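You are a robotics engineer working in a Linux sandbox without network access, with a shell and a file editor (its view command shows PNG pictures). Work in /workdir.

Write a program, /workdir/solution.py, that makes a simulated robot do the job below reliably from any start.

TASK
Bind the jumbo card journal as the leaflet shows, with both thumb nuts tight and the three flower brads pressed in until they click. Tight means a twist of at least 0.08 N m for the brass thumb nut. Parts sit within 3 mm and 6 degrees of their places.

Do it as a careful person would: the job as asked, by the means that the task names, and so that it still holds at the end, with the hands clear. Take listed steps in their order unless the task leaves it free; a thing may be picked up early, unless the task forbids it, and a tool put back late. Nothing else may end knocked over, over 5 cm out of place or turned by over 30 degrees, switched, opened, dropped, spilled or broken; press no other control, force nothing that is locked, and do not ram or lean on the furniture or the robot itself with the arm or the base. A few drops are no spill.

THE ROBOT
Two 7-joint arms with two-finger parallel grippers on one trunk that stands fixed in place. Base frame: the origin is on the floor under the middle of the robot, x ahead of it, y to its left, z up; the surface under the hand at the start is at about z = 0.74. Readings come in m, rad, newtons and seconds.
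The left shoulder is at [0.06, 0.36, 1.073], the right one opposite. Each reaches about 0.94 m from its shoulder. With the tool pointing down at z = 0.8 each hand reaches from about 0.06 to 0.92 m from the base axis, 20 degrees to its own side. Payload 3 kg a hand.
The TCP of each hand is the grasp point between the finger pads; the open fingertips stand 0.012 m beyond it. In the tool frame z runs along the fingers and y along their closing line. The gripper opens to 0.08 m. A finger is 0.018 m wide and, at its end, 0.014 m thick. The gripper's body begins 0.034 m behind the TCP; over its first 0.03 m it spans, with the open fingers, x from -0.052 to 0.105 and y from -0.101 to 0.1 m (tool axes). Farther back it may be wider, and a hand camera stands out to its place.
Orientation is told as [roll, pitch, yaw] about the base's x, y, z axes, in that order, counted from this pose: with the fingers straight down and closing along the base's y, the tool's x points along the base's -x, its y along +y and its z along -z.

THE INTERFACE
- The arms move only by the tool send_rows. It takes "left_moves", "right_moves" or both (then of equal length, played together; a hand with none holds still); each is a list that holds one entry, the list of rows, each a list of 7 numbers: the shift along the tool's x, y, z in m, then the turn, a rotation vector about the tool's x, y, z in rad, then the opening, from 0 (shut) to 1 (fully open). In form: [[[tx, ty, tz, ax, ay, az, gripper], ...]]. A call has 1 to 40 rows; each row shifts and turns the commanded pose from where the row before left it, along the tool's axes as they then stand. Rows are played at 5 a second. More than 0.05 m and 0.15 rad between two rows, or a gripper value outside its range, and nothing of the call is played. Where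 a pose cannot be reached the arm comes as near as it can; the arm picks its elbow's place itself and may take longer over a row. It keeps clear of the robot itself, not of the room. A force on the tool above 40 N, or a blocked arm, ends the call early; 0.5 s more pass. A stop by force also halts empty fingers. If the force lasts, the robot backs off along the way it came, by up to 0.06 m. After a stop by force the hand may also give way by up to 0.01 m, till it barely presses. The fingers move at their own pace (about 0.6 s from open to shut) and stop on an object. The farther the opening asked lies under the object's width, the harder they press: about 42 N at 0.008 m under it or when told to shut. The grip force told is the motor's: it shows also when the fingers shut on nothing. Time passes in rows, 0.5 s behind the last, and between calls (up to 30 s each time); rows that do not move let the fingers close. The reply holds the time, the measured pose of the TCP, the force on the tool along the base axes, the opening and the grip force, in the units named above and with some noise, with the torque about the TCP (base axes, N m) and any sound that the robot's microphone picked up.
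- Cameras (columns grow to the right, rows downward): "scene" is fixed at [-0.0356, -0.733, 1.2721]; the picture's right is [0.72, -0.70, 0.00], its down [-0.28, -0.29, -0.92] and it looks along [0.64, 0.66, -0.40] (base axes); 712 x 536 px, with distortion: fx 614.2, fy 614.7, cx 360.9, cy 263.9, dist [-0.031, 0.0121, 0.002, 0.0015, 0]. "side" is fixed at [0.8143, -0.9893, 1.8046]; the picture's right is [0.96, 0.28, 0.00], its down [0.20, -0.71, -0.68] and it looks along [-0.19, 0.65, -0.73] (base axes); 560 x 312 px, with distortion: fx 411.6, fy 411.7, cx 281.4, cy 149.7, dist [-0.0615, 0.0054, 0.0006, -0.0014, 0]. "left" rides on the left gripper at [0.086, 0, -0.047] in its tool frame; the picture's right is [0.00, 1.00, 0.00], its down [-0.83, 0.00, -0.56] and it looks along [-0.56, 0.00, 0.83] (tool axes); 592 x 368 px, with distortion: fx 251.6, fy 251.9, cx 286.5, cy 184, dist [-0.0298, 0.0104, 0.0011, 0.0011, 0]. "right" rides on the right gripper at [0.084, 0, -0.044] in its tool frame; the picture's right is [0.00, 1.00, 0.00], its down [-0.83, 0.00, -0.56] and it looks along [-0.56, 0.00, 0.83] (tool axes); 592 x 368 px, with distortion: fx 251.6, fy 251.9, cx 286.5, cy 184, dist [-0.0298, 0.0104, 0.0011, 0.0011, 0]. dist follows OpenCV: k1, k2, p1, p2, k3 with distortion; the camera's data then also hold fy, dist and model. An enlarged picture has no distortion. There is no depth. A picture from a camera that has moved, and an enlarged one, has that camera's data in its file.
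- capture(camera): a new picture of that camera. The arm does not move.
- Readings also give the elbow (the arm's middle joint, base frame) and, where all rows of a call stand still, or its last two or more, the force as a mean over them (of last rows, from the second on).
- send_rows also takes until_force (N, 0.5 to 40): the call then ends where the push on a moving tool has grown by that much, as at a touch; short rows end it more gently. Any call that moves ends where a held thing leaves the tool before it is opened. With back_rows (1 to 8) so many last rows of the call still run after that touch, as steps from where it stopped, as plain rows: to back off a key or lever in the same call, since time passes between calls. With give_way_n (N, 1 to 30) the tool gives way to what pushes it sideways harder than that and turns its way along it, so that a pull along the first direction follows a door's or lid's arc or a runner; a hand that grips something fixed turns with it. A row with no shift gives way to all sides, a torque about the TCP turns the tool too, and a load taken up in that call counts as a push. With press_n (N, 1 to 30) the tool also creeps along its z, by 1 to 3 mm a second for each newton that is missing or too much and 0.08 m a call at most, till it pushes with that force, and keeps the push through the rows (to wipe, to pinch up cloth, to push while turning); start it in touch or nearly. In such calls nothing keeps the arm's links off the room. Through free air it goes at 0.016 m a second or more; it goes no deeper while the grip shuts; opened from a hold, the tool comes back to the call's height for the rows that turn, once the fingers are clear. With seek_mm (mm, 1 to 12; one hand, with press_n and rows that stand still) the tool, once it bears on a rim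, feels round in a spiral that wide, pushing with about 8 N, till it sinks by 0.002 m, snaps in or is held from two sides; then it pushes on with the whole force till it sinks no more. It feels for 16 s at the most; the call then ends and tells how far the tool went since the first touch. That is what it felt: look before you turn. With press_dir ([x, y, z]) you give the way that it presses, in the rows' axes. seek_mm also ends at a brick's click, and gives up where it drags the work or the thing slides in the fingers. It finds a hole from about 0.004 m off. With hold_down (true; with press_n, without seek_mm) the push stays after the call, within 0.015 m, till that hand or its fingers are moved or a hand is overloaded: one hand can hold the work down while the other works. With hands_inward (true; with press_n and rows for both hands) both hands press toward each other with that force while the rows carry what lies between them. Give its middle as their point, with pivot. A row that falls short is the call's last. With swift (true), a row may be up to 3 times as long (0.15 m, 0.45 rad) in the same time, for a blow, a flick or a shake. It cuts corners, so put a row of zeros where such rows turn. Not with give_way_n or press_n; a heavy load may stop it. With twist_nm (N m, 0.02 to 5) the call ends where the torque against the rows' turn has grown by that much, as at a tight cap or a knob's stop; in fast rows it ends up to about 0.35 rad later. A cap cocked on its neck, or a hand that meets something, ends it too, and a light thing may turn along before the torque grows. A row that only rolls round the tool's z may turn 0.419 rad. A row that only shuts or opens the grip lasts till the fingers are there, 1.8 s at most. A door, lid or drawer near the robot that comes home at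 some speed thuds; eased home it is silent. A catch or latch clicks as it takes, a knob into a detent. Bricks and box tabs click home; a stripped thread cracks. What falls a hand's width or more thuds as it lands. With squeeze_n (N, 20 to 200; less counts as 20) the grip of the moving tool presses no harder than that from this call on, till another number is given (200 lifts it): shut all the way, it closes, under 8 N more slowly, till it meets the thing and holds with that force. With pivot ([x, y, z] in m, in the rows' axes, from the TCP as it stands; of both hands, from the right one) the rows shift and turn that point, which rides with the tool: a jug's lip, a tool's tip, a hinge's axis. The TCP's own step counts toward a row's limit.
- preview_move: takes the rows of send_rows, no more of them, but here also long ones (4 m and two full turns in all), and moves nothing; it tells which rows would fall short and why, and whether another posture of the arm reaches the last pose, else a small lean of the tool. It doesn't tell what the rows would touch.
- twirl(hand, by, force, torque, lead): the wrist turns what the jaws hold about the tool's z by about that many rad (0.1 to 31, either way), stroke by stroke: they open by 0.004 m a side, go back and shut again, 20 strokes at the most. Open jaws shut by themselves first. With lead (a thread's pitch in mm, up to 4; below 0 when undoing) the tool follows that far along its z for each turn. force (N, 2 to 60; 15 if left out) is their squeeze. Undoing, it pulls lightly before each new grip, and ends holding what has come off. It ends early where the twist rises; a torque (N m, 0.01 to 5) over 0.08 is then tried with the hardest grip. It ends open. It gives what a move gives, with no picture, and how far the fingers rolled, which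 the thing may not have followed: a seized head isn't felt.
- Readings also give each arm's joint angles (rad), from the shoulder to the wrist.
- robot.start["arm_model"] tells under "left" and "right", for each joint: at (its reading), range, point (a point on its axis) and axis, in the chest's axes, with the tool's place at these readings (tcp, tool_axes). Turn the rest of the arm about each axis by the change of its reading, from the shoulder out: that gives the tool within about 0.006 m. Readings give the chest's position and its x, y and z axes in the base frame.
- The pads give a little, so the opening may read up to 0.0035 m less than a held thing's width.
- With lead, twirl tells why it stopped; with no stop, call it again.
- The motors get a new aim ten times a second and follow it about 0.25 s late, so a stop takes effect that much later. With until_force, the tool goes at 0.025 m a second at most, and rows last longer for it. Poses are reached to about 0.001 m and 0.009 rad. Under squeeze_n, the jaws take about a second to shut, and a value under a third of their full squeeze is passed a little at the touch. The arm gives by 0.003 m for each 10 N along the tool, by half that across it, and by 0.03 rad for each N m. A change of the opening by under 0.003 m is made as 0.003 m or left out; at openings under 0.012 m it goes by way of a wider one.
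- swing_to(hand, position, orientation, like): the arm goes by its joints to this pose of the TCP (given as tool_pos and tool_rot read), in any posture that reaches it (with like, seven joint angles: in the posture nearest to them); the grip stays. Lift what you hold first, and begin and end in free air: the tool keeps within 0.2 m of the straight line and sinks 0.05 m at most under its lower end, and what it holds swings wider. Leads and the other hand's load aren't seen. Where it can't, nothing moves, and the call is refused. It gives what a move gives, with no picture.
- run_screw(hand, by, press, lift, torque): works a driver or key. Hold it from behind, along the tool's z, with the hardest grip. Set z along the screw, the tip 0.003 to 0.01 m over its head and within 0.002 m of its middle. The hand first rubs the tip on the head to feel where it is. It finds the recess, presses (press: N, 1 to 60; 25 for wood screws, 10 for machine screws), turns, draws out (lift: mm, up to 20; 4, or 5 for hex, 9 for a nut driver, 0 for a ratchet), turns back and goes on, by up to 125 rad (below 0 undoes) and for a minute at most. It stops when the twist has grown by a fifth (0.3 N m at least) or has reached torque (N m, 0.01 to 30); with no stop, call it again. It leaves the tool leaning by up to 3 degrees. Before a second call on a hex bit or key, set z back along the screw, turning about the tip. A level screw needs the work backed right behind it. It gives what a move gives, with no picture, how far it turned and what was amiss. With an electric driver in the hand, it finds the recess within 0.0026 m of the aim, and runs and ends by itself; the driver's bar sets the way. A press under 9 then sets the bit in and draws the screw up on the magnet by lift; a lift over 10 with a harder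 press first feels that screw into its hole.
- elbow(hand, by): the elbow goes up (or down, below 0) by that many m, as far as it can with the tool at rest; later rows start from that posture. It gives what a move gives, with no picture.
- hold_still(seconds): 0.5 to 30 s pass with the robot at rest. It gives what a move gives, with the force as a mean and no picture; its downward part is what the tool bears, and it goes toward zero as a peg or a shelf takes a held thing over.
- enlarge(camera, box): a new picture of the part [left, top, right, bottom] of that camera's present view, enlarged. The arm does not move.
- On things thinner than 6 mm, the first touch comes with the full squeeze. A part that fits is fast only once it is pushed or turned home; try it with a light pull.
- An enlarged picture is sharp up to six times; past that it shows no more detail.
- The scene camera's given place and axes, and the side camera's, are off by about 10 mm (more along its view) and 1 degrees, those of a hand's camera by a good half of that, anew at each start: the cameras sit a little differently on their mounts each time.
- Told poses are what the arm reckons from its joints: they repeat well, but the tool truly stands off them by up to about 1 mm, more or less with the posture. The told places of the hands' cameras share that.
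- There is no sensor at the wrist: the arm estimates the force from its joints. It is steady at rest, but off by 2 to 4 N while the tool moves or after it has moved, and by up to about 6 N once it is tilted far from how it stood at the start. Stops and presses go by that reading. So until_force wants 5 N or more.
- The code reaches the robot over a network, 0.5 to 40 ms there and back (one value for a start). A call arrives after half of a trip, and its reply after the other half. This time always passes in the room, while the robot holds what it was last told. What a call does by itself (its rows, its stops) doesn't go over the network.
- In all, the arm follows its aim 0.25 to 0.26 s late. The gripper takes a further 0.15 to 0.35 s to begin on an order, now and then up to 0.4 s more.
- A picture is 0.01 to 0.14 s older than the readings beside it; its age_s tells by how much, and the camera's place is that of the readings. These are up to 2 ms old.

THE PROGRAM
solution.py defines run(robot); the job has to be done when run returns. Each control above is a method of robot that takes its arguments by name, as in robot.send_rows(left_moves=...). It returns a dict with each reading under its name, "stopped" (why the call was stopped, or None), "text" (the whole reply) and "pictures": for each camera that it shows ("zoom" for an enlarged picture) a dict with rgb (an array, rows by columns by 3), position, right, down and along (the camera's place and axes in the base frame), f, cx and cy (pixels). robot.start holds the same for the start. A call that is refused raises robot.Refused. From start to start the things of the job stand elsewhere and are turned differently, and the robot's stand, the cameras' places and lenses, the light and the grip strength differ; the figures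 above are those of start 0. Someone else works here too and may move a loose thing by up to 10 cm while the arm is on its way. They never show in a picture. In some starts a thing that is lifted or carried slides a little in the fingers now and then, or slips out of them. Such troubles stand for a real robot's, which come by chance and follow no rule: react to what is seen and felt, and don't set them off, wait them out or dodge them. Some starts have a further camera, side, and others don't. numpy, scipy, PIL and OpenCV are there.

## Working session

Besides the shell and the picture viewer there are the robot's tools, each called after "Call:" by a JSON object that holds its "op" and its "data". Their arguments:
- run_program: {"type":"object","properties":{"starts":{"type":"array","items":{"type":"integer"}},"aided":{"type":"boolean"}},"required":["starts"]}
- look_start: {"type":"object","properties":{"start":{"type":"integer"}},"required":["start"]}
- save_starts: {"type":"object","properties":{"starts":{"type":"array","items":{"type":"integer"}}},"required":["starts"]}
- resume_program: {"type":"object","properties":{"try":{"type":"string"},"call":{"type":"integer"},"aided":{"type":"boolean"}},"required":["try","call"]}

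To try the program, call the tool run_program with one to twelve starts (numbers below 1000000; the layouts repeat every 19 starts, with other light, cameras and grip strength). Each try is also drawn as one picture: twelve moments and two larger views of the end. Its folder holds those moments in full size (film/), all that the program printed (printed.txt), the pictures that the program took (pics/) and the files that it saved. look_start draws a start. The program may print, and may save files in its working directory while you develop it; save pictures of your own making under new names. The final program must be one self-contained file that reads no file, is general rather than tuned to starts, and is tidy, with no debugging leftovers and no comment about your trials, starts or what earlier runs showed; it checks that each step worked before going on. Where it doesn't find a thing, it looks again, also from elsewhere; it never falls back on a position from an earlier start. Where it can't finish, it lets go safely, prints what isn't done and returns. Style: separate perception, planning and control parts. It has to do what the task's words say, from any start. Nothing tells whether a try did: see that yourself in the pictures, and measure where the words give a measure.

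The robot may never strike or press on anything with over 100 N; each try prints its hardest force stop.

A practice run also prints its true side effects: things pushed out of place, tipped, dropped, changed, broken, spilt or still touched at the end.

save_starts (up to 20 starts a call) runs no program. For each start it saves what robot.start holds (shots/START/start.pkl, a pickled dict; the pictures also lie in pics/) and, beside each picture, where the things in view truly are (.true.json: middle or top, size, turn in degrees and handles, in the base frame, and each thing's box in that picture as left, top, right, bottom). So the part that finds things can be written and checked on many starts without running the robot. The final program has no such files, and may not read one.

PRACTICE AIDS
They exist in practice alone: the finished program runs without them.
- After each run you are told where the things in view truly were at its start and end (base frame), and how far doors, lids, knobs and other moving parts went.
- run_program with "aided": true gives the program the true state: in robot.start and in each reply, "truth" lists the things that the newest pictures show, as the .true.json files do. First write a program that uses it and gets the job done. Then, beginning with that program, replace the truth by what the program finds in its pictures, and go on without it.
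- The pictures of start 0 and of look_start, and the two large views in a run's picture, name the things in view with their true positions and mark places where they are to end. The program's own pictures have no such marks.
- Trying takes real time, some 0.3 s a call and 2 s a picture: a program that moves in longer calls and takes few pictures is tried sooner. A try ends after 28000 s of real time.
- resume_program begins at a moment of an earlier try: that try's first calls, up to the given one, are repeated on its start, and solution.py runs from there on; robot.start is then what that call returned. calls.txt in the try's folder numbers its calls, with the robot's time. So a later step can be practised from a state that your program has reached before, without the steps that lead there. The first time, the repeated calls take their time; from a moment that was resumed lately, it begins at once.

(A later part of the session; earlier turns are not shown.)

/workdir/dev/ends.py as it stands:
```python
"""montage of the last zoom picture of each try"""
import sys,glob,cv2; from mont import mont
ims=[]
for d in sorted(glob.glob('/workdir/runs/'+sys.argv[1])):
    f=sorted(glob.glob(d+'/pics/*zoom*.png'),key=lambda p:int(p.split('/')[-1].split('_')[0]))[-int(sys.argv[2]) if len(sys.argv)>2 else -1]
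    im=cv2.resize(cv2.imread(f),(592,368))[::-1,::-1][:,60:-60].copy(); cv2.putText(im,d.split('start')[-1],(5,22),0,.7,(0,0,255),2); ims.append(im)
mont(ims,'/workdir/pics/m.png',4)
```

Call:
{"op": "run_program", "data": {"starts": [246,247,248,249,250,251,252,253,254,255,256,257]}}

```text
start 246: the program ran to its end; ended at 1267 s after 1041 calls; force stops 0; side effects: none; picture: runs/027_start246/film.png
truly, at the start (base frame, m): brown spacer bead middle [0.839, -0.104, 0.754], turned -83.0 degrees; brown spacer bead middle [0.603, -0.217, 0.754], turned -3.0 degrees; green fern page middle [0.643, 0.115, 0.755], turned -90.0 degrees; white spacer bead middle [0.81, -0.041, 0.754], turned -38.0 degrees; white spacer bead middle [0.599, -0.043, 0.754], turned -48.0 degrees; pink aster page middle [0.823, 0.282, 0.755], turned -164.0 degrees; brown spacer bead middle [0.824, -0.373, 0.754], turned 53.0 degrees; brown spacer bead middle [0.555, 0.183, 0.744], turned 125.0 degrees; yellow daisy page middle [0.59, 0.314, 0.755], turned -90.0 degrees; white spacer bead middle [0.702, -0.202, 0.754], turned -2.0 degrees; white spacer bead middle [0.457, -0.168, 0.744], turned -125.0 degrees; blue finch page middle [0.787, 0.115, 0.755], turned -90.0 degrees; brown spacer bead middle [0.627, -0.28, 0.754], turned -104.0 degrees; brown spacer bead middle [0.516, -0.185, 0.744], turned -63.0 degrees; front cover middle [0.787, -0.18, 0.764], turned -90.0 degrees; brass thumb nut middle [0.706, -0.275, 0.757], turned 172.0 degrees
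truly, at the end (base frame, m): brown spacer bead middle [0.752, 0.013, 0.778], turned -39.0 degrees; brown spacer bead middle [0.679, 0.013, 0.757], turned -19.0 degrees; green fern page middle [0.715, -0.029, 0.767], turned -90.0 degrees; white spacer bead middle [0.68, 0.013, 0.767], turned 2.0 degrees; white spacer bead middle [0.751, 0.012, 0.767], turned -5.0 degrees; pink aster page middle [0.716, -0.03, 0.777], turned -90.0 degrees; brown spacer bead middle [0.68, 0.013, 0.799], turned 53.0 degrees; brown spacer bead middle [0.751, 0.013, 0.757], turned 94.0 degrees; yellow daisy page middle [0.716, -0.03, 0.787], turned -90.0 degrees; white spacer bead middle [0.752, 0.013, 0.788], turned 8.0 degrees; white spacer bead middle [0.68, 0.013, 0.788], turned -157.0 degrees; blue finch page middle [0.716, -0.03, 0.798], turned -90.0 degrees; brown spacer bead middle [0.752, 0.013, 0.799], turned -85.0 degrees; brown spacer bead middle [0.68, 0.013, 0.778], turned -87.0 degrees; front cover middle [0.715, -0.03, 0.809], turned -90.0 degrees; brass thumb nut middle [0.751, 0.013, 0.814], turned 111.0 degrees
The journal is bound: both nuts are tight and the three brads have clicked.

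start 247: the program ran to its end; ended at 1328 s after 1126 calls; force stops 0; side effects: none; picture: runs/027_start247/film.png
truly, at the start (base frame, m): brown spacer bead middle [0.685, -0.13, 0.754], turned -90.0 degrees; brown spacer bead middle [0.57, -0.091, 0.754], turned -130.0 degrees; green fern page middle [0.549, 0.11, 0.753], turned -78.0 degrees; white spacer bead middle [0.685, -0.214, 0.754], turned -90.0 degrees; white spacer bead middle [0.605, -0.029, 0.754], turned -178.0 degrees; pink aster page middle [0.787, 0.25, 0.755], turned -90.0 degrees; brown spacer bead middle [0.871, -0.413, 0.744], turned 63.0 degrees; brown spacer bead middle [0.523, -0.102, 0.744], turned 71.0 degrees; yellow daisy page middle [0.572, 0.282, 0.755], turned 83.0 degrees; white spacer bead middle [0.685, -0.172, 0.754], turned -90.0 degrees; white spacer bead middle [0.467, -0.058, 0.744], turned -45.0 degrees; blue finch page middle [0.787, 0.115, 0.755], turned -90.0 degrees; brown spacer bead middle [0.464, -0.167, 0.744], turned 93.0 degrees; brown spacer bead middle [0.487, -0.24, 0.744], turned 51.0 degrees; front cover middle [0.787, -0.18, 0.764], turned -90.0 degrees; brass thumb nut middle [0.813, -0.364, 0.757], turned 95.0 degrees
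truly, at the end (base frame, m): brown spacer bead middle [0.752, 0.013, 0.757], turned -130.0 degrees; brown spacer bead middle [0.68, 0.012, 0.757], turned -176.0 degrees; green fern page middle [0.716, -0.03, 0.767], turned -90.0 degrees; white spacer bead middle [0.752, 0.012, 0.788], turned -124.0 degrees; white spacer bead middle [0.751, 0.012, 0.767], turned -115.0 degrees; pink aster page middle [0.716, -0.03, 0.777], turned -90.0 degrees; brown spacer bead middle [0.68, 0.013, 0.799], turned 95.0 degrees; brown spacer bead middle [0.751, 0.013, 0.778], turned 133.0 degrees; yellow daisy page middle [0.716, -0.03, 0.787], turned -90.0 degrees; white spacer bead middle [0.68, 0.012, 0.767], turned -125.0 degrees; white spacer bead middle [0.68, 0.013, 0.788], turned 17.0 degrees; blue finch page middle [0.715, -0.029, 0.798], turned -90.0 degrees; brown spacer bead middle [0.68, 0.012, 0.778], turned 154.0 degrees; brown spacer bead middle [0.752, 0.013, 0.799], turned 21.0 degrees; front cover middle [0.715, -0.03, 0.809], turned -90.0 degrees; brass thumb nut middle [0.751, 0.013, 0.814], turned 82.0 degrees
brad: it no longer lies where it was seen.
The journal is bound: both nuts are tight and the three brads have clicked.

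start 248: the program ran to its end; ended at 1297 s after 1077 calls; force stops 0; side effects: none; picture: runs/027_start248/film.png
truly, at the start (base frame, m): brown spacer bead middle [0.748, -0.236, 0.754], turned 104.0 degrees; brown spacer bead middle [0.602, -0.236, 0.744], turned -122.0 degrees; green fern page middle [0.612, 0.035, 0.755], turned 174.0 degrees; white spacer bead middle [0.716, -0.267, 0.754], turned -15.0 degrees; white spacer bead middle [0.616, -0.172, 0.754], turned -163.0 degrees; pink aster page middle [0.832, 0.244, 0.755], turned 12.0 degrees; brown spacer bead middle [0.77, -0.438, 0.754], turned 116.0 degrees; brown spacer bead middle [0.477, -0.198, 0.744], turned 144.0 degrees; yellow daisy page middle [0.638, 0.211, 0.755], turned -130.0 degrees; white spacer bead middle [0.725, 0.003, 0.754], turned -82.0 degrees; white spacer bead middle [0.567, -0.403, 0.744], turned 168.0 degrees; blue finch page middle [0.837, 0.065, 0.755], turned -90.0 degrees; brown spacer bead middle [0.521, -0.032, 0.744], turned -17.0 degrees; brown spacer bead middle [0.675, -0.117, 0.754], turned -157.0 degrees; front cover middle [0.837, -0.23, 0.764], turned -90.0 degrees; brass thumb nut middle [0.723, -0.462, 0.75], turned -1.0 degrees
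truly, at the end (base frame, m): brown spacer bead middle [0.729, -0.037, 0.757], turned 96.0 degrees; brown spacer bead middle [0.729, -0.037, 0.778], turned -83.0 degrees; green fern page middle [0.765, -0.079, 0.767], turned -90.0 degrees; white spacer bead middle [0.801, -0.037, 0.788], turned -69.0 degrees; white spacer bead middle [0.729, -0.037, 0.767], turned 167.0 degrees; pink aster page middle [0.765, -0.079, 0.777], turned -90.0 degrees; brown spacer bead middle [0.801, -0.037, 0.799], turned 97.0 degrees; yellow daisy page middle [0.766, -0.08, 0.787], turned -90.0 degrees; white spacer bead middle [0.801, -0.037, 0.767], turned -158.0 degrees; blue finch page middle [0.765, -0.079, 0.798], turned -90.0 degrees; brown spacer bead middle [0.802, -0.037, 0.778], turned -89.0 degrees; brown spacer bead middle [0.801, -0.037, 0.757], turned -141.0 degrees; front cover middle [0.765, -0.08, 0.809], turned -90.0 degrees; brass thumb nut middle [0.729, -0.037, 0.814], turned -129.0 degrees; brass thumb nut middle [0.801, -0.037, 0.814], turned -172.0 degrees; flower brad middle [0.724, -0.065, 0.806], turned -127.0 degrees
white bead: it slipped out of the fingers.
The journal is bound: both nuts are tight and the three brads have clicked.

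start 249: the program ran to its end; ended at 1294 s after 1102 calls; force stops 0; side effects: none; picture: runs/027_start249/film.png
truly, at the start (base frame, m): brown spacer bead middle [0.857, -0.034, 0.754], turned -53.0 degrees; brown spacer bead middle [0.513, -0.395, 0.744], turned 79.0 degrees; green fern page middle [0.478, -0.174, 0.745], turned -152.0 degrees; white spacer bead middle [0.685, -0.264, 0.754], turned -90.0 degrees; white spacer bead middle [0.658, -0.407, 0.754], turned -8.0 degrees; pink aster page middle [0.801, 0.228, 0.755], turned -104.0 degrees; brown spacer bead middle [0.684, -0.356, 0.754], turned -73.0 degrees; brown spacer bead middle [0.552, -0.402, 0.744], turned 140.0 degrees; yellow daisy page middle [0.613, 0.219, 0.755], turned -157.0 degrees; white spacer bead middle [0.828, -0.088, 0.754], turned -33.0 degrees; white spacer bead middle [0.521, 0.095, 0.744], turned 110.0 degrees; blue finch page middle [0.794, 0.082, 0.755], turned -179.0 degrees; brown spacer bead middle [0.61, -0.298, 0.754], turned 170.0 degrees; brown spacer bead middle [0.606, -0.056, 0.754], turned 96.0 degrees; front cover middle [0.787, -0.23, 0.764], turned -90.0 degrees; brass thumb nut middle [0.818, -0.419, 0.757], turned -9.0 degrees
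truly, at the end (base frame, m): brown spacer bead middle [0.751, -0.037, 0.778], turned -97.0 degrees; brown spacer bead middle [0.68, -0.036, 0.799], turned 53.0 degrees; green fern page middle [0.714, -0.08, 0.767], turned -90.0 degrees; white spacer bead middle [0.751, -0.037, 0.767], turned -127.0 degrees; white spacer bead middle [0.679, -0.037, 0.788], turned -22.0 degrees; pink aster page middle [0.715, -0.08, 0.777], turned -90.0 degrees; brown spacer bead middle [0.679, -0.037, 0.778], turned -84.0 degrees; brown spacer bead middle [0.751, -0.037, 0.799], turned -175.0 degrees; yellow daisy page middle [0.716, -0.08, 0.787], turned -90.0 degrees; white spacer bead middle [0.679, -0.037, 0.767], turned -85.0 degrees; white spacer bead middle [0.751, -0.038, 0.788], turned 54.0 degrees; blue finch page middle [0.715, -0.079, 0.798], turned -90.0 degrees; brown spacer bead middle [0.679, -0.037, 0.757], turned 142.0 degrees; brown spacer bead middle [0.751, -0.038, 0.757], turned 52.0 degrees; front cover middle [0.715, -0.079, 0.809], turned -90.0 degrees; brass thumb nut middle [0.679, -0.037, 0.814], turned -37.0 degrees
white bead: it no longer lies where it was seen.
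The journal is bound: both nuts are tight and the three brads have clicked.

start 250: the program ran to its end; ended at 1405 s after 1147 calls; force stops 0; side effects: none; picture: runs/027_start250/film.png
truly, at the start (base frame, m): brown spacer bead middle [0.681, 0.1, 0.754], turned 103.0 degrees; brown spacer bead middle [0.527, -0.1, 0.744], turned -166.0 degrees; green fern page middle [0.558, 0.155, 0.754], turned 15.0 degrees; white spacer bead middle [0.805, -0.093, 0.754], turned 94.0 degrees; white spacer bead middle [0.395, -0.337, 0.744], turned 141.0 degrees; pink aster page middle [0.873, 0.321, 0.754], turned -146.0 degrees; brown spacer bead middle [0.702, -0.334, 0.754], turned 176.0 degrees; brown spacer bead middle [0.493, -0.012, 0.744], turned -180.0 degrees; yellow daisy page middle [0.609, 0.327, 0.755], turned 26.0 degrees; white spacer bead middle [0.881, -0.083, 0.744], turned -154.0 degrees; white spacer bead middle [0.627, -0.184, 0.754], turned 85.0 degrees; blue finch page middle [0.787, 0.115, 0.755], turned -90.0 degrees; brown spacer bead middle [0.451, -0.352, 0.744], turned -21.0 degrees; brown spacer bead middle [0.424, -0.073, 0.744], turned -2.0 degrees; front cover middle [0.787, -0.18, 0.764], turned -90.0 degrees; brass thumb nut middle [0.819, -0.357, 0.757], turned -21.0 degrees
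truly, at the end (base frame, m): brown spacer bead middle [0.752, 0.013, 0.757], turned 147.0 degrees; brown spacer bead middle [0.752, 0.013, 0.778], turned -95.0 degrees; green fern page middle [0.716, -0.03, 0.767], turned -90.0 degrees; white spacer bead middle [0.751, 0.013, 0.767], turned 99.0 degrees; white spacer bead middle [0.751, 0.013, 0.788], turned 126.0 degrees; pink aster page middle [0.716, -0.03, 0.777], turned -90.0 degrees; brown spacer bead middle [0.751, 0.013, 0.799], turned 160.0 degrees; brown spacer bead middle [0.68, 0.013, 0.757], turned -119.0 degrees; yellow daisy page middle [0.716, -0.03, 0.787], turned -90.0 degrees; white spacer bead middle [0.68, 0.013, 0.788], turned -162.0 degrees; white spacer bead middle [0.679, 0.013, 0.767], turned 51.0 degrees; blue finch page middle [0.716, -0.029, 0.798], turned -90.0 degrees; brown spacer bead middle [0.68, 0.013, 0.799], turned -37.0 degrees; front cover middle [0.715, -0.03, 0.809], turned -90.0 degrees; brass thumb nut middle [0.751, 0.013, 0.814], turned -50.0 degrees; brass thumb nut middle [0.679, 0.013, 0.814], turned -27.0 degrees
white bead: it slipped out of the fingers.
The journal is bound: both nuts are tight and the three brads have clicked.

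start 251: the program ran to its end; ended at 1240 s after 1013 calls; force stops 0; side effects: none; picture: runs/027_start251/film.png
truly, at the start (base frame, m): brown spacer bead middle [0.625, -0.087, 0.754], turned 163.0 degrees; brown spacer bead middle [0.458, -0.025, 0.744], turned 156.0 degrees; green fern page middle [0.538, 0.163, 0.755], turned -88.0 degrees; white spacer bead middle [0.779, 0.002, 0.754], turned 61.0 degrees; white spacer bead middle [0.547, 0.014, 0.754], turned 99.0 degrees; pink aster page middle [0.783, 0.358, 0.755], turned 130.0 degrees; brown spacer bead middle [0.707, -0.346, 0.754], turned 179.0 degrees; brown spacer bead middle [0.504, -0.068, 0.744], turned -57.0 degrees; yellow daisy page middle [0.524, 0.359, 0.755], turned 93.0 degrees; white spacer bead middle [0.63, -0.157, 0.754], turned -166.0 degrees; white spacer bead middle [0.499, -0.183, 0.744], turned -156.0 degrees; blue finch page middle [0.737, 0.165, 0.755], turned -90.0 degrees; brown spacer bead middle [0.531, -0.336, 0.754], turned 155.0 degrees; brown spacer bead middle [0.481, -0.273, 0.744], turned 143.0 degrees; front cover middle [0.737, -0.13, 0.764], turned -90.0 degrees; brass thumb nut middle [0.653, -0.247, 0.757], turned 89.0 degrees
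truly, at the end (base frame, m): brown spacer bead middle [0.701, 0.063, 0.757], turned 139.0 degrees; brown spacer bead middle [0.701, 0.063, 0.778], turned -140.0 degrees; green fern page middle [0.665, 0.02, 0.767], turned -90.0 degrees; white spacer bead middle [0.629, 0.063, 0.767], turned 107.0 degrees; white spacer bead middle [0.701, 0.063, 0.767], turned 144.0 degrees; pink aster page middle [0.665, 0.021, 0.777], turned -90.0 degrees; brown spacer bead middle [0.702, 0.062, 0.799], turned -174.0 degrees; brown spacer bead middle [0.629, 0.063, 0.757], turned -13.0 degrees; yellow daisy page middle [0.666, 0.02, 0.787], turned -90.0 degrees; white spacer bead middle [0.701, 0.063, 0.788], turned 166.0 degrees; white spacer bead middle [0.629, 0.063, 0.788], turned -126.0 degrees; blue finch page middle [0.666, 0.02, 0.798], turned -91.0 degrees; brown spacer bead middle [0.63, 0.063, 0.799], turned 168.0 degrees; brown spacer bead middle [0.629, 0.063, 0.778], turned 157.0 degrees; front cover middle [0.665, 0.02, 0.809], turned -90.0 degrees; brass thumb nut middle [0.701, 0.063, 0.814], turned 73.0 degrees
The journal is bound: both nuts are tight and the three brads have clicked.

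start 252: the program ran to its end; ended at 1295 s after 1057 calls; force stops 0; side effects: none; picture: runs/027_start252/film.png
truly, at the start (base frame, m): brown spacer bead middle [0.666, -0.033, 0.754], turned -76.0 degrees; brown spacer bead middle [0.658, -0.248, 0.754], turned -148.0 degrees; green fern page middle [0.643, 0.215, 0.755], turned -90.0 degrees; white spacer bead middle [0.817, 0.016, 0.754], turned -121.0 degrees; white spacer bead middle [0.585, -0.028, 0.754], turned -103.0 degrees; pink aster page middle [0.798, 0.383, 0.755], turned -131.0 degrees; brown spacer bead middle [0.693, -0.237, 0.754], turned -17.0 degrees; brown spacer bead middle [0.441, -0.064, 0.744], turned 122.0 degrees; yellow daisy page middle [0.612, 0.432, 0.755], turned -33.0 degrees; white spacer bead middle [0.853, 0.057, 0.754], turned 101.0 degrees; white spacer bead middle [0.585, -0.13, 0.754], turned -23.0 degrees; blue finch page middle [0.787, 0.215, 0.755], turned -90.0 degrees; brown spacer bead middle [0.503, -0.06, 0.744], turned -114.0 degrees; brown spacer bead middle [0.533, 0.015, 0.744], turned 126.0 degrees; front cover middle [0.787, -0.08, 0.764], turned -90.0 degrees; brass thumb nut middle [0.752, -0.264, 0.757], turned -112.0 degrees
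truly, at the end (base frame, m): brown spacer bead middle [0.751, 0.113, 0.757], turned -53.0 degrees; green fern page middle [0.716, 0.07, 0.767], turned -90.0 degrees; white spacer bead middle [0.68, 0.113, 0.767], turned -99.0 degrees; white spacer bead middle [0.752, 0.113, 0.767], turned -54.0 degrees; pink aster page middle [0.716, 0.071, 0.777], turned -90.0 degrees; brown spacer bead middle [0.752, 0.113, 0.799], turned -16.0 degrees; yellow daisy page middle [0.716, 0.07, 0.787], turned -90.0 degrees; white spacer bead middle [0.68, 0.113, 0.788], turned -98.0 degrees; white spacer bead middle [0.752, 0.113, 0.788], turned 37.0 degrees; blue finch page middle [0.716, 0.071, 0.798], turned -90.0 degrees; brown spacer bead middle [0.752, 0.113, 0.778], turned -54.0 degrees; brown spacer bead middle [0.68, 0.113, 0.757], turned 173.0 degrees; front cover middle [0.715, 0.07, 0.809], turned -90.0 degrees; brass thumb nut middle [0.751, 0.113, 0.814], turned -83.0 degrees; brass thumb nut middle [0.679, 0.113, 0.814], turned -115.0 degrees; flower brad middle [0.674, 0.06, 0.806], turned 152.0 degrees
pink page: it slipped out of the fingers.
nut: it slipped out of the fingers.
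The journal is bound: both nuts are tight and the three brads have clicked.

start 253: the program ran to its end; ended at 1434 s after 1133 calls; force stops 0; side effects: none; picture: runs/027_start253/film.png
truly, at the start (base frame, m): brown spacer bead middle [0.764, -0.153, 0.754], turned -34.0 degrees; brown spacer bead middle [0.503, -0.159, 0.744], turned -126.0 degrees; green fern page middle [0.593, 0.065, 0.755], turned -90.0 degrees; white spacer bead middle [0.758, -0.09, 0.754], turned -125.0 degrees; white spacer bead middle [0.476, -0.095, 0.744], turned -21.0 degrees; pink aster page middle [0.785, 0.257, 0.755], turned 60.0 degrees; brown spacer bead middle [0.67, -0.341, 0.754], turned 137.0 degrees; brown spacer bead middle [0.383, -0.242, 0.744], turned 25.0 degrees; yellow daisy page middle [0.53, 0.224, 0.755], turned -97.0 degrees; white spacer bead middle [0.773, -0.033, 0.754], turned -112.0 degrees; white spacer bead middle [0.505, -0.404, 0.744], turned 139.0 degrees; blue finch page middle [0.737, 0.065, 0.755], turned -90.0 degrees; brown spacer bead middle [0.44, -0.193, 0.744], turned -31.0 degrees; brown spacer bead middle [0.556, -0.066, 0.754], turned -70.0 degrees; front cover middle [0.737, -0.23, 0.764], turned -90.0 degrees; brass thumb nut middle [0.758, -0.479, 0.747], turned -168.0 degrees
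truly, at the end (base frame, m): brown spacer bead middle [0.701, -0.038, 0.757], turned -67.0 degrees; brown spacer bead middle [0.701, -0.037, 0.778], turned -86.0 degrees; green fern page middle [0.665, -0.079, 0.767], turned -90.0 degrees; white spacer bead middle [0.629, -0.037, 0.767], turned -173.0 degrees; white spacer bead middle [0.701, -0.038, 0.788], turned -67.0 degrees; pink aster page middle [0.665, -0.08, 0.777], turned -90.0 degrees; brown spacer bead middle [0.63, -0.037, 0.799], turned -18.0 degrees; yellow daisy page middle [0.664, -0.08, 0.787], turned -90.0 degrees; white spacer bead middle [0.701, -0.037, 0.767], turned -129.0 degrees; blue finch page middle [0.664, -0.079, 0.798], turned -91.0 degrees; brown spacer bead middle [0.629, -0.036, 0.778], turned -85.0 degrees; brown spacer bead middle [0.629, -0.037, 0.757], turned -125.0 degrees; front cover middle [0.665, -0.08, 0.809], turned -91.0 degrees; brass thumb nut middle [0.629, -0.037, 0.814], turned 157.0 degrees; brass thumb nut middle [0.701, -0.038, 0.814], turned -173.0 degrees; flower brad middle [0.624, -0.065, 0.806], turned -6.0 degrees
brown bead: it no longer lies where it was seen.
The journal is bound: both nuts are tight and the three brads have clicked.

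start 254: the program ran to its end; ended at 1442 s after 1176 calls; force stops 0; side effects: none; picture: runs/027_start254/film.png
truly, at the start (base frame, m): brown spacer bead middle [0.813, -0.111, 0.754], turned 55.0 degrees; brown spacer bead middle [0.446, -0.404, 0.744], turned 1.0 degrees; green fern page middle [0.631, 0.06, 0.755], turned -173.0 degrees; white spacer bead middle [0.833, -0.044, 0.754], turned 92.0 degrees; white spacer bead middle [0.397, -0.3, 0.744], turned -142.0 degrees; pink aster page middle [0.856, 0.235, 0.755], turned -150.0 degrees; brown spacer bead middle [0.83, -0.314, 0.754], turned -15.0 degrees; brown spacer bead middle [0.554, -0.082, 0.744], turned -40.0 degrees; yellow daisy page middle [0.578, 0.244, 0.755], turned 21.0 degrees; white spacer bead middle [0.854, -0.126, 0.754], turned 20.0 degrees; white spacer bead middle [0.494, 0.031, 0.744], turned -130.0 degrees; blue finch page middle [0.787, 0.065, 0.755], turned -90.0 degrees; brown spacer bead middle [0.568, -0.463, 0.744], turned 136.0 degrees; brown spacer bead middle [0.477, -0.04, 0.744], turned -163.0 degrees; front cover middle [0.787, -0.23, 0.764], turned -90.0 degrees; brass thumb nut middle [0.876, -0.369, 0.749], turned 165.0 degrees
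truly, at the end (base frame, m): brown spacer bead middle [0.752, -0.036, 0.757], turned 3.0 degrees; brown spacer bead middle [0.679, -0.036, 0.799], turned 9.0 degrees; green fern page middle [0.716, -0.079, 0.767], turned -89.0 degrees; white spacer bead middle [0.68, -0.036, 0.767], turned 39.0 degrees; white spacer bead middle [0.751, -0.036, 0.788], turned -157.0 degrees; pink aster page middle [0.717, -0.079, 0.777], turned -89.0 degrees; brown spacer bead middle [0.679, -0.037, 0.757], turned -13.0 degrees; yellow daisy page middle [0.716, -0.079, 0.787], turned -90.0 degrees; white spacer bead middle [0.68, -0.037, 0.788], turned 35.0 degrees; white spacer bead middle [0.752, -0.036, 0.767], turned -174.0 degrees; blue finch page middle [0.716, -0.078, 0.798], turned -90.0 degrees; brown spacer bead middle [0.751, -0.036, 0.799], turned 105.0 degrees; brown spacer bead middle [0.751, -0.036, 0.778], turned 147.0 degrees; front cover middle [0.715, -0.079, 0.809], turned -90.0 degrees; brass thumb nut middle [0.751, -0.037, 0.814], turned -36.0 degrees; brass thumb nut middle [0.679, -0.037, 0.814], turned -112.0 degrees
brown bead: it slipped out of the fingers.
green page: it no longer lies where it was seen.
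nut: the fingers met something beside it.
The journal is bound: both nuts are tight and the three brads have clicked.

start 255: the program ran to its end; ended at 1256 s after 1031 calls; force stops 0; side effects: none; picture: runs/027_start255/film.png
truly, at the start (base frame, m): brown spacer bead middle [0.802, 0.115, 0.754], turned -134.0 degrees; brown spacer bead middle [0.419, 0.152, 0.744], turned -61.0 degrees; green fern page middle [0.593, 0.265, 0.755], turned -90.0 degrees; white spacer bead middle [0.71, 0.045, 0.754], turned -87.0 degrees; white spacer bead middle [0.419, -0.091, 0.744], turned -10.0 degrees; pink aster page middle [0.784, 0.483, 0.755], turned 141.0 degrees; brown spacer bead middle [0.661, -0.162, 0.754], turned -128.0 degrees; brown spacer bead middle [0.576, 0.119, 0.754], turned 65.0 degrees; yellow daisy page middle [0.522, 0.44, 0.755], turned 47.0 degrees; white spacer bead middle [0.825, 0.057, 0.747], turned 94.0 degrees; white spacer bead middle [0.46, 0.081, 0.744], turned -44.0 degrees; blue finch page middle [0.737, 0.265, 0.755], turned -90.0 degrees; brown spacer bead middle [0.558, -0.058, 0.754], turned -177.0 degrees; brown spacer bead middle [0.43, 0.208, 0.744], turned 46.0 degrees; front cover middle [0.737, -0.03, 0.764], turned -90.0 degrees; brass thumb nut middle [0.727, -0.108, 0.757], turned -86.0 degrees
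truly, at the end (base frame, m): brown spacer bead middle [0.701, 0.162, 0.757], turned -151.0 degrees; brown spacer bead middle [0.701, 0.162, 0.799], turned 8.0 degrees; green fern page middle [0.665, 0.12, 0.767], turned -90.0 degrees; white spacer bead middle [0.701, 0.162, 0.767], turned -13.0 degrees; white spacer bead middle [0.702, 0.162, 0.788], turned 80.0 degrees; pink aster page middle [0.665, 0.12, 0.777], turned -90.0 degrees; brown spacer bead middle [0.63, 0.164, 0.757], turned 59.0 degrees; yellow daisy page middle [0.665, 0.12, 0.787], turned -90.0 degrees; white spacer bead middle [0.63, 0.163, 0.788], turned 120.0 degrees; white spacer bead middle [0.629, 0.163, 0.767], turned -106.0 degrees; blue finch page middle [0.666, 0.12, 0.798], turned -90.0 degrees; brown spacer bead middle [0.629, 0.163, 0.778], turned -21.0 degrees; front cover middle [0.666, 0.121, 0.809], turned -90.0 degrees; brass thumb nut middle [0.701, 0.162, 0.814], turned -55.0 degrees; brass thumb nut middle [0.629, 0.163, 0.814], turned -8.0 degrees; flower brad middle [0.625, 0.135, 0.806], turned -157.0 degrees
brown bead: the fingers met something beside it.
The journal is bound: both nuts are tight and the three brads have clicked.

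start 256: the program ran to its end; ended at 1441 s after 1193 calls; force stops 1, the hardest at 59 N; side effects: none; picture: runs/027_start256/film.png
truly, at the start (base frame, m): brown spacer bead middle [0.629, -0.094, 0.754], turned -76.0 degrees; brown spacer bead middle [0.56, 0.043, 0.754], turned 169.0 degrees; green fern page middle [0.593, 0.165, 0.755], turned -90.0 degrees; white spacer bead middle [0.759, 0.045, 0.754], turned 44.0 degrees; white spacer bead middle [0.384, -0.237, 0.744], turned -22.0 degrees; pink aster page middle [0.728, 0.327, 0.755], turned 83.0 degrees; brown spacer bead middle [0.691, -0.358, 0.748], turned -16.0 degrees; brown spacer bead middle [0.473, 0.047, 0.744], turned -50.0 degrees; yellow daisy page middle [0.569, 0.331, 0.755], turned -169.0 degrees; white spacer bead middle [0.623, -0.147, 0.754], turned 38.0 degrees; white spacer bead middle [0.502, 0.192, 0.747], turned -83.0 degrees; blue finch page middle [0.737, 0.165, 0.755], turned -90.0 degrees; brown spacer bead middle [0.571, -0.282, 0.754], turned -14.0 degrees; brown spacer bead middle [0.46, 0.008, 0.744], turned 54.0 degrees; front cover middle [0.737, -0.13, 0.764], turned -90.0 degrees; brass thumb nut middle [0.683, -0.238, 0.757], turned 33.0 degrees
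truly, at the end (base frame, m): brown spacer bead middle [0.701, 0.063, 0.778], turned -30.0 degrees; brown spacer bead middle [0.701, 0.062, 0.757], turned 131.0 degrees; green fern page middle [0.664, 0.02, 0.767], turned -91.0 degrees; white spacer bead middle [0.701, 0.063, 0.767], turned 171.0 degrees; white spacer bead middle [0.701, 0.062, 0.788], turned -50.0 degrees; pink aster page middle [0.664, 0.02, 0.777], turned -91.0 degrees; brown spacer bead middle [0.629, 0.063, 0.799], turned 112.0 degrees; brown spacer bead middle [0.629, 0.063, 0.757], turned -7.0 degrees; yellow daisy page middle [0.664, 0.02, 0.787], turned -91.0 degrees; white spacer bead middle [0.629, 0.063, 0.767], turned 97.0 degrees; white spacer bead middle [0.629, 0.063, 0.788], turned -68.0 degrees; blue finch page middle [0.664, 0.021, 0.798], turned -90.0 degrees; brown spacer bead middle [0.701, 0.062, 0.799], turned 4.0 degrees; brown spacer bead middle [0.629, 0.063, 0.778], turned 112.0 degrees; front cover middle [0.664, 0.02, 0.809], turned -90.0 degrees; brass thumb nut middle [0.701, 0.062, 0.814], turned 6.0 degrees
brad: it no longer lies where it was seen.
brad: it no longer lies where it was seen.
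The journal is bound: both nuts are tight and the three brads have clicked.

start 257: the program ran to its end; ended at 1394 s after 1145 calls; force stops 0; side effects: none; picture: runs/027_start257/film.png
truly, at the start (base frame, m): brown spacer bead middle [0.796, 0.082, 0.754], turned 112.0 degrees; brown spacer bead middle [0.501, 0.01, 0.744], turned -53.0 degrees; green fern page middle [0.593, 0.165, 0.755], turned -90.0 degrees; white spacer bead middle [0.635, -0.164, 0.754], turned -90.0 degrees; white spacer bead middle [0.366, -0.224, 0.744], turned -77.0 degrees; pink aster page middle [0.741, 0.328, 0.755], turned 91.0 degrees; brown spacer bead middle [0.673, -0.305, 0.754], turned 35.0 degrees; brown spacer bead middle [0.594, -0.14, 0.754], turned 2.0 degrees; yellow daisy page middle [0.566, 0.317, 0.755], turned 102.0 degrees; white spacer bead middle [0.766, 0.026, 0.754], turned 96.0 degrees; white spacer bead middle [0.408, 0.032, 0.744], turned -113.0 degrees; blue finch page middle [0.737, 0.165, 0.755], turned -90.0 degrees; brown spacer bead middle [0.548, -0.177, 0.754], turned 107.0 degrees; brown spacer bead middle [0.553, 0.008, 0.754], turned 169.0 degrees; front cover middle [0.737, -0.13, 0.764], turned -90.0 degrees; brass thumb nut middle [0.84, -0.243, 0.747], turned 70.0 degrees
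truly, at the end (base frame, m): brown spacer bead middle [0.702, 0.062, 0.757], turned 114.0 degrees; brown spacer bead middle [0.702, 0.063, 0.778], turned -87.0 degrees; green fern page middle [0.666, 0.02, 0.767], turned -90.0 degrees; white spacer bead middle [0.702, 0.063, 0.788], turned -139.0 degrees; white spacer bead middle [0.63, 0.063, 0.788], turned -94.0 degrees; pink aster page middle [0.665, 0.02, 0.777], turned -90.0 degrees; brown spacer bead middle [0.63, 0.063, 0.799], turned 21.0 degrees; brown spacer bead middle [0.63, 0.062, 0.778], turned 62.0 degrees; yellow daisy page middle [0.666, 0.02, 0.787], turned -90.0 degrees; white spacer bead middle [0.701, 0.063, 0.767], turned 129.0 degrees; white spacer bead middle [0.629, 0.063, 0.767], turned -51.0 degrees; blue finch page middle [0.666, 0.02, 0.798], turned -90.0 degrees; brown spacer bead middle [0.702, 0.062, 0.799], turned 75.0 degrees; brown spacer bead middle [0.63, 0.062, 0.757], turned -144.0 degrees; front cover middle [0.665, 0.02, 0.809], turned -90.0 degrees; brass thumb nut middle [0.629, 0.062, 0.814], turned -76.0 degrees
The journal is bound: both nuts are tight and the three brads have clicked.
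```

```bash
cd /workdir; dev/py dev/ends.py '027*' 3; grep -v -E "s (send_rows|enlarge|capture)$" runs/027_start256/calls.txt | head -20; tail -3 runs/027_start256/calls.txt; cat dev/cr.py | head -30; cat dev/e_list.py
```

```text
939 1077.3 s twirl
993 1196.8 s twirl
1191 1436.1 s enlarge
1192 1440.1 s send_rows
1193 1440.8 s send_rows
"""views of a clean-build run, rebuilt from its pictures (needs save_starts for that start)"""
from rv import *
import json
class Clean:
    def __init__(s,name):
        s.d=glob.glob('/workdir/runs/'+name)[0]; s.T,s.calls=table(s.d)
        st=pickle.load(open('/workdir/shots/%s/start.pkl'%s.d.split('start')[-1],'rb')); s.st=st
        s.told={}
        for n in('left','right'):
            p=st['pictures'][n]; cam=Pose(np.array([p['right'],p['down'],p['along']]).T,p['position'])
            s.told[n]=tool_pose(st[n+'_tool_pos'],*st[n+'_tool_rot']).inv()@cam
        s.mount={}
    def pic(s,n):
        j=json.load(open(s.T[n].replace('.png','.json'))); j['rgb']=cv2.imread(s.T[n])[...,::-1]; return j
    def cal(s,hand,ns):
        fit=calibrate_mount([PadView(s.pic(n),(-1,1)[i%2]) for i,n in enumerate(ns)]); s.mount[hand]=fit.pose; return fit
    def tool(s,n,hand):
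        p=s.pic(n); R=np.array([p['right'],p['down'],p['along']]).T; u,_,vt=np.linalg.svd(R)
        return Pose(u@vt,p['position'])@s.told[hand].inv()
    def view(s,n,hand,gap=FULL_GAP):
        v=View(s.pic(n),s.tool(n,hand),s.mount[hand],gap); v.n=n; return v
from cr import *
np.set_printoptions(precision=3,suppress=True,linewidth=150)
r=Clean(sys.argv[1]); lo,hi=int(sys.argv[2]),int(sys.argv[3]); last=None
for n in r.calls:
    if lo<=n<=hi:
        t=r.tool(n,'right')
        if last is None or np.linalg.norm(t.t-last)>0.001: print(n,*np.round(t.t*1000).astype(int),end=' | ')
        last=t.t
```

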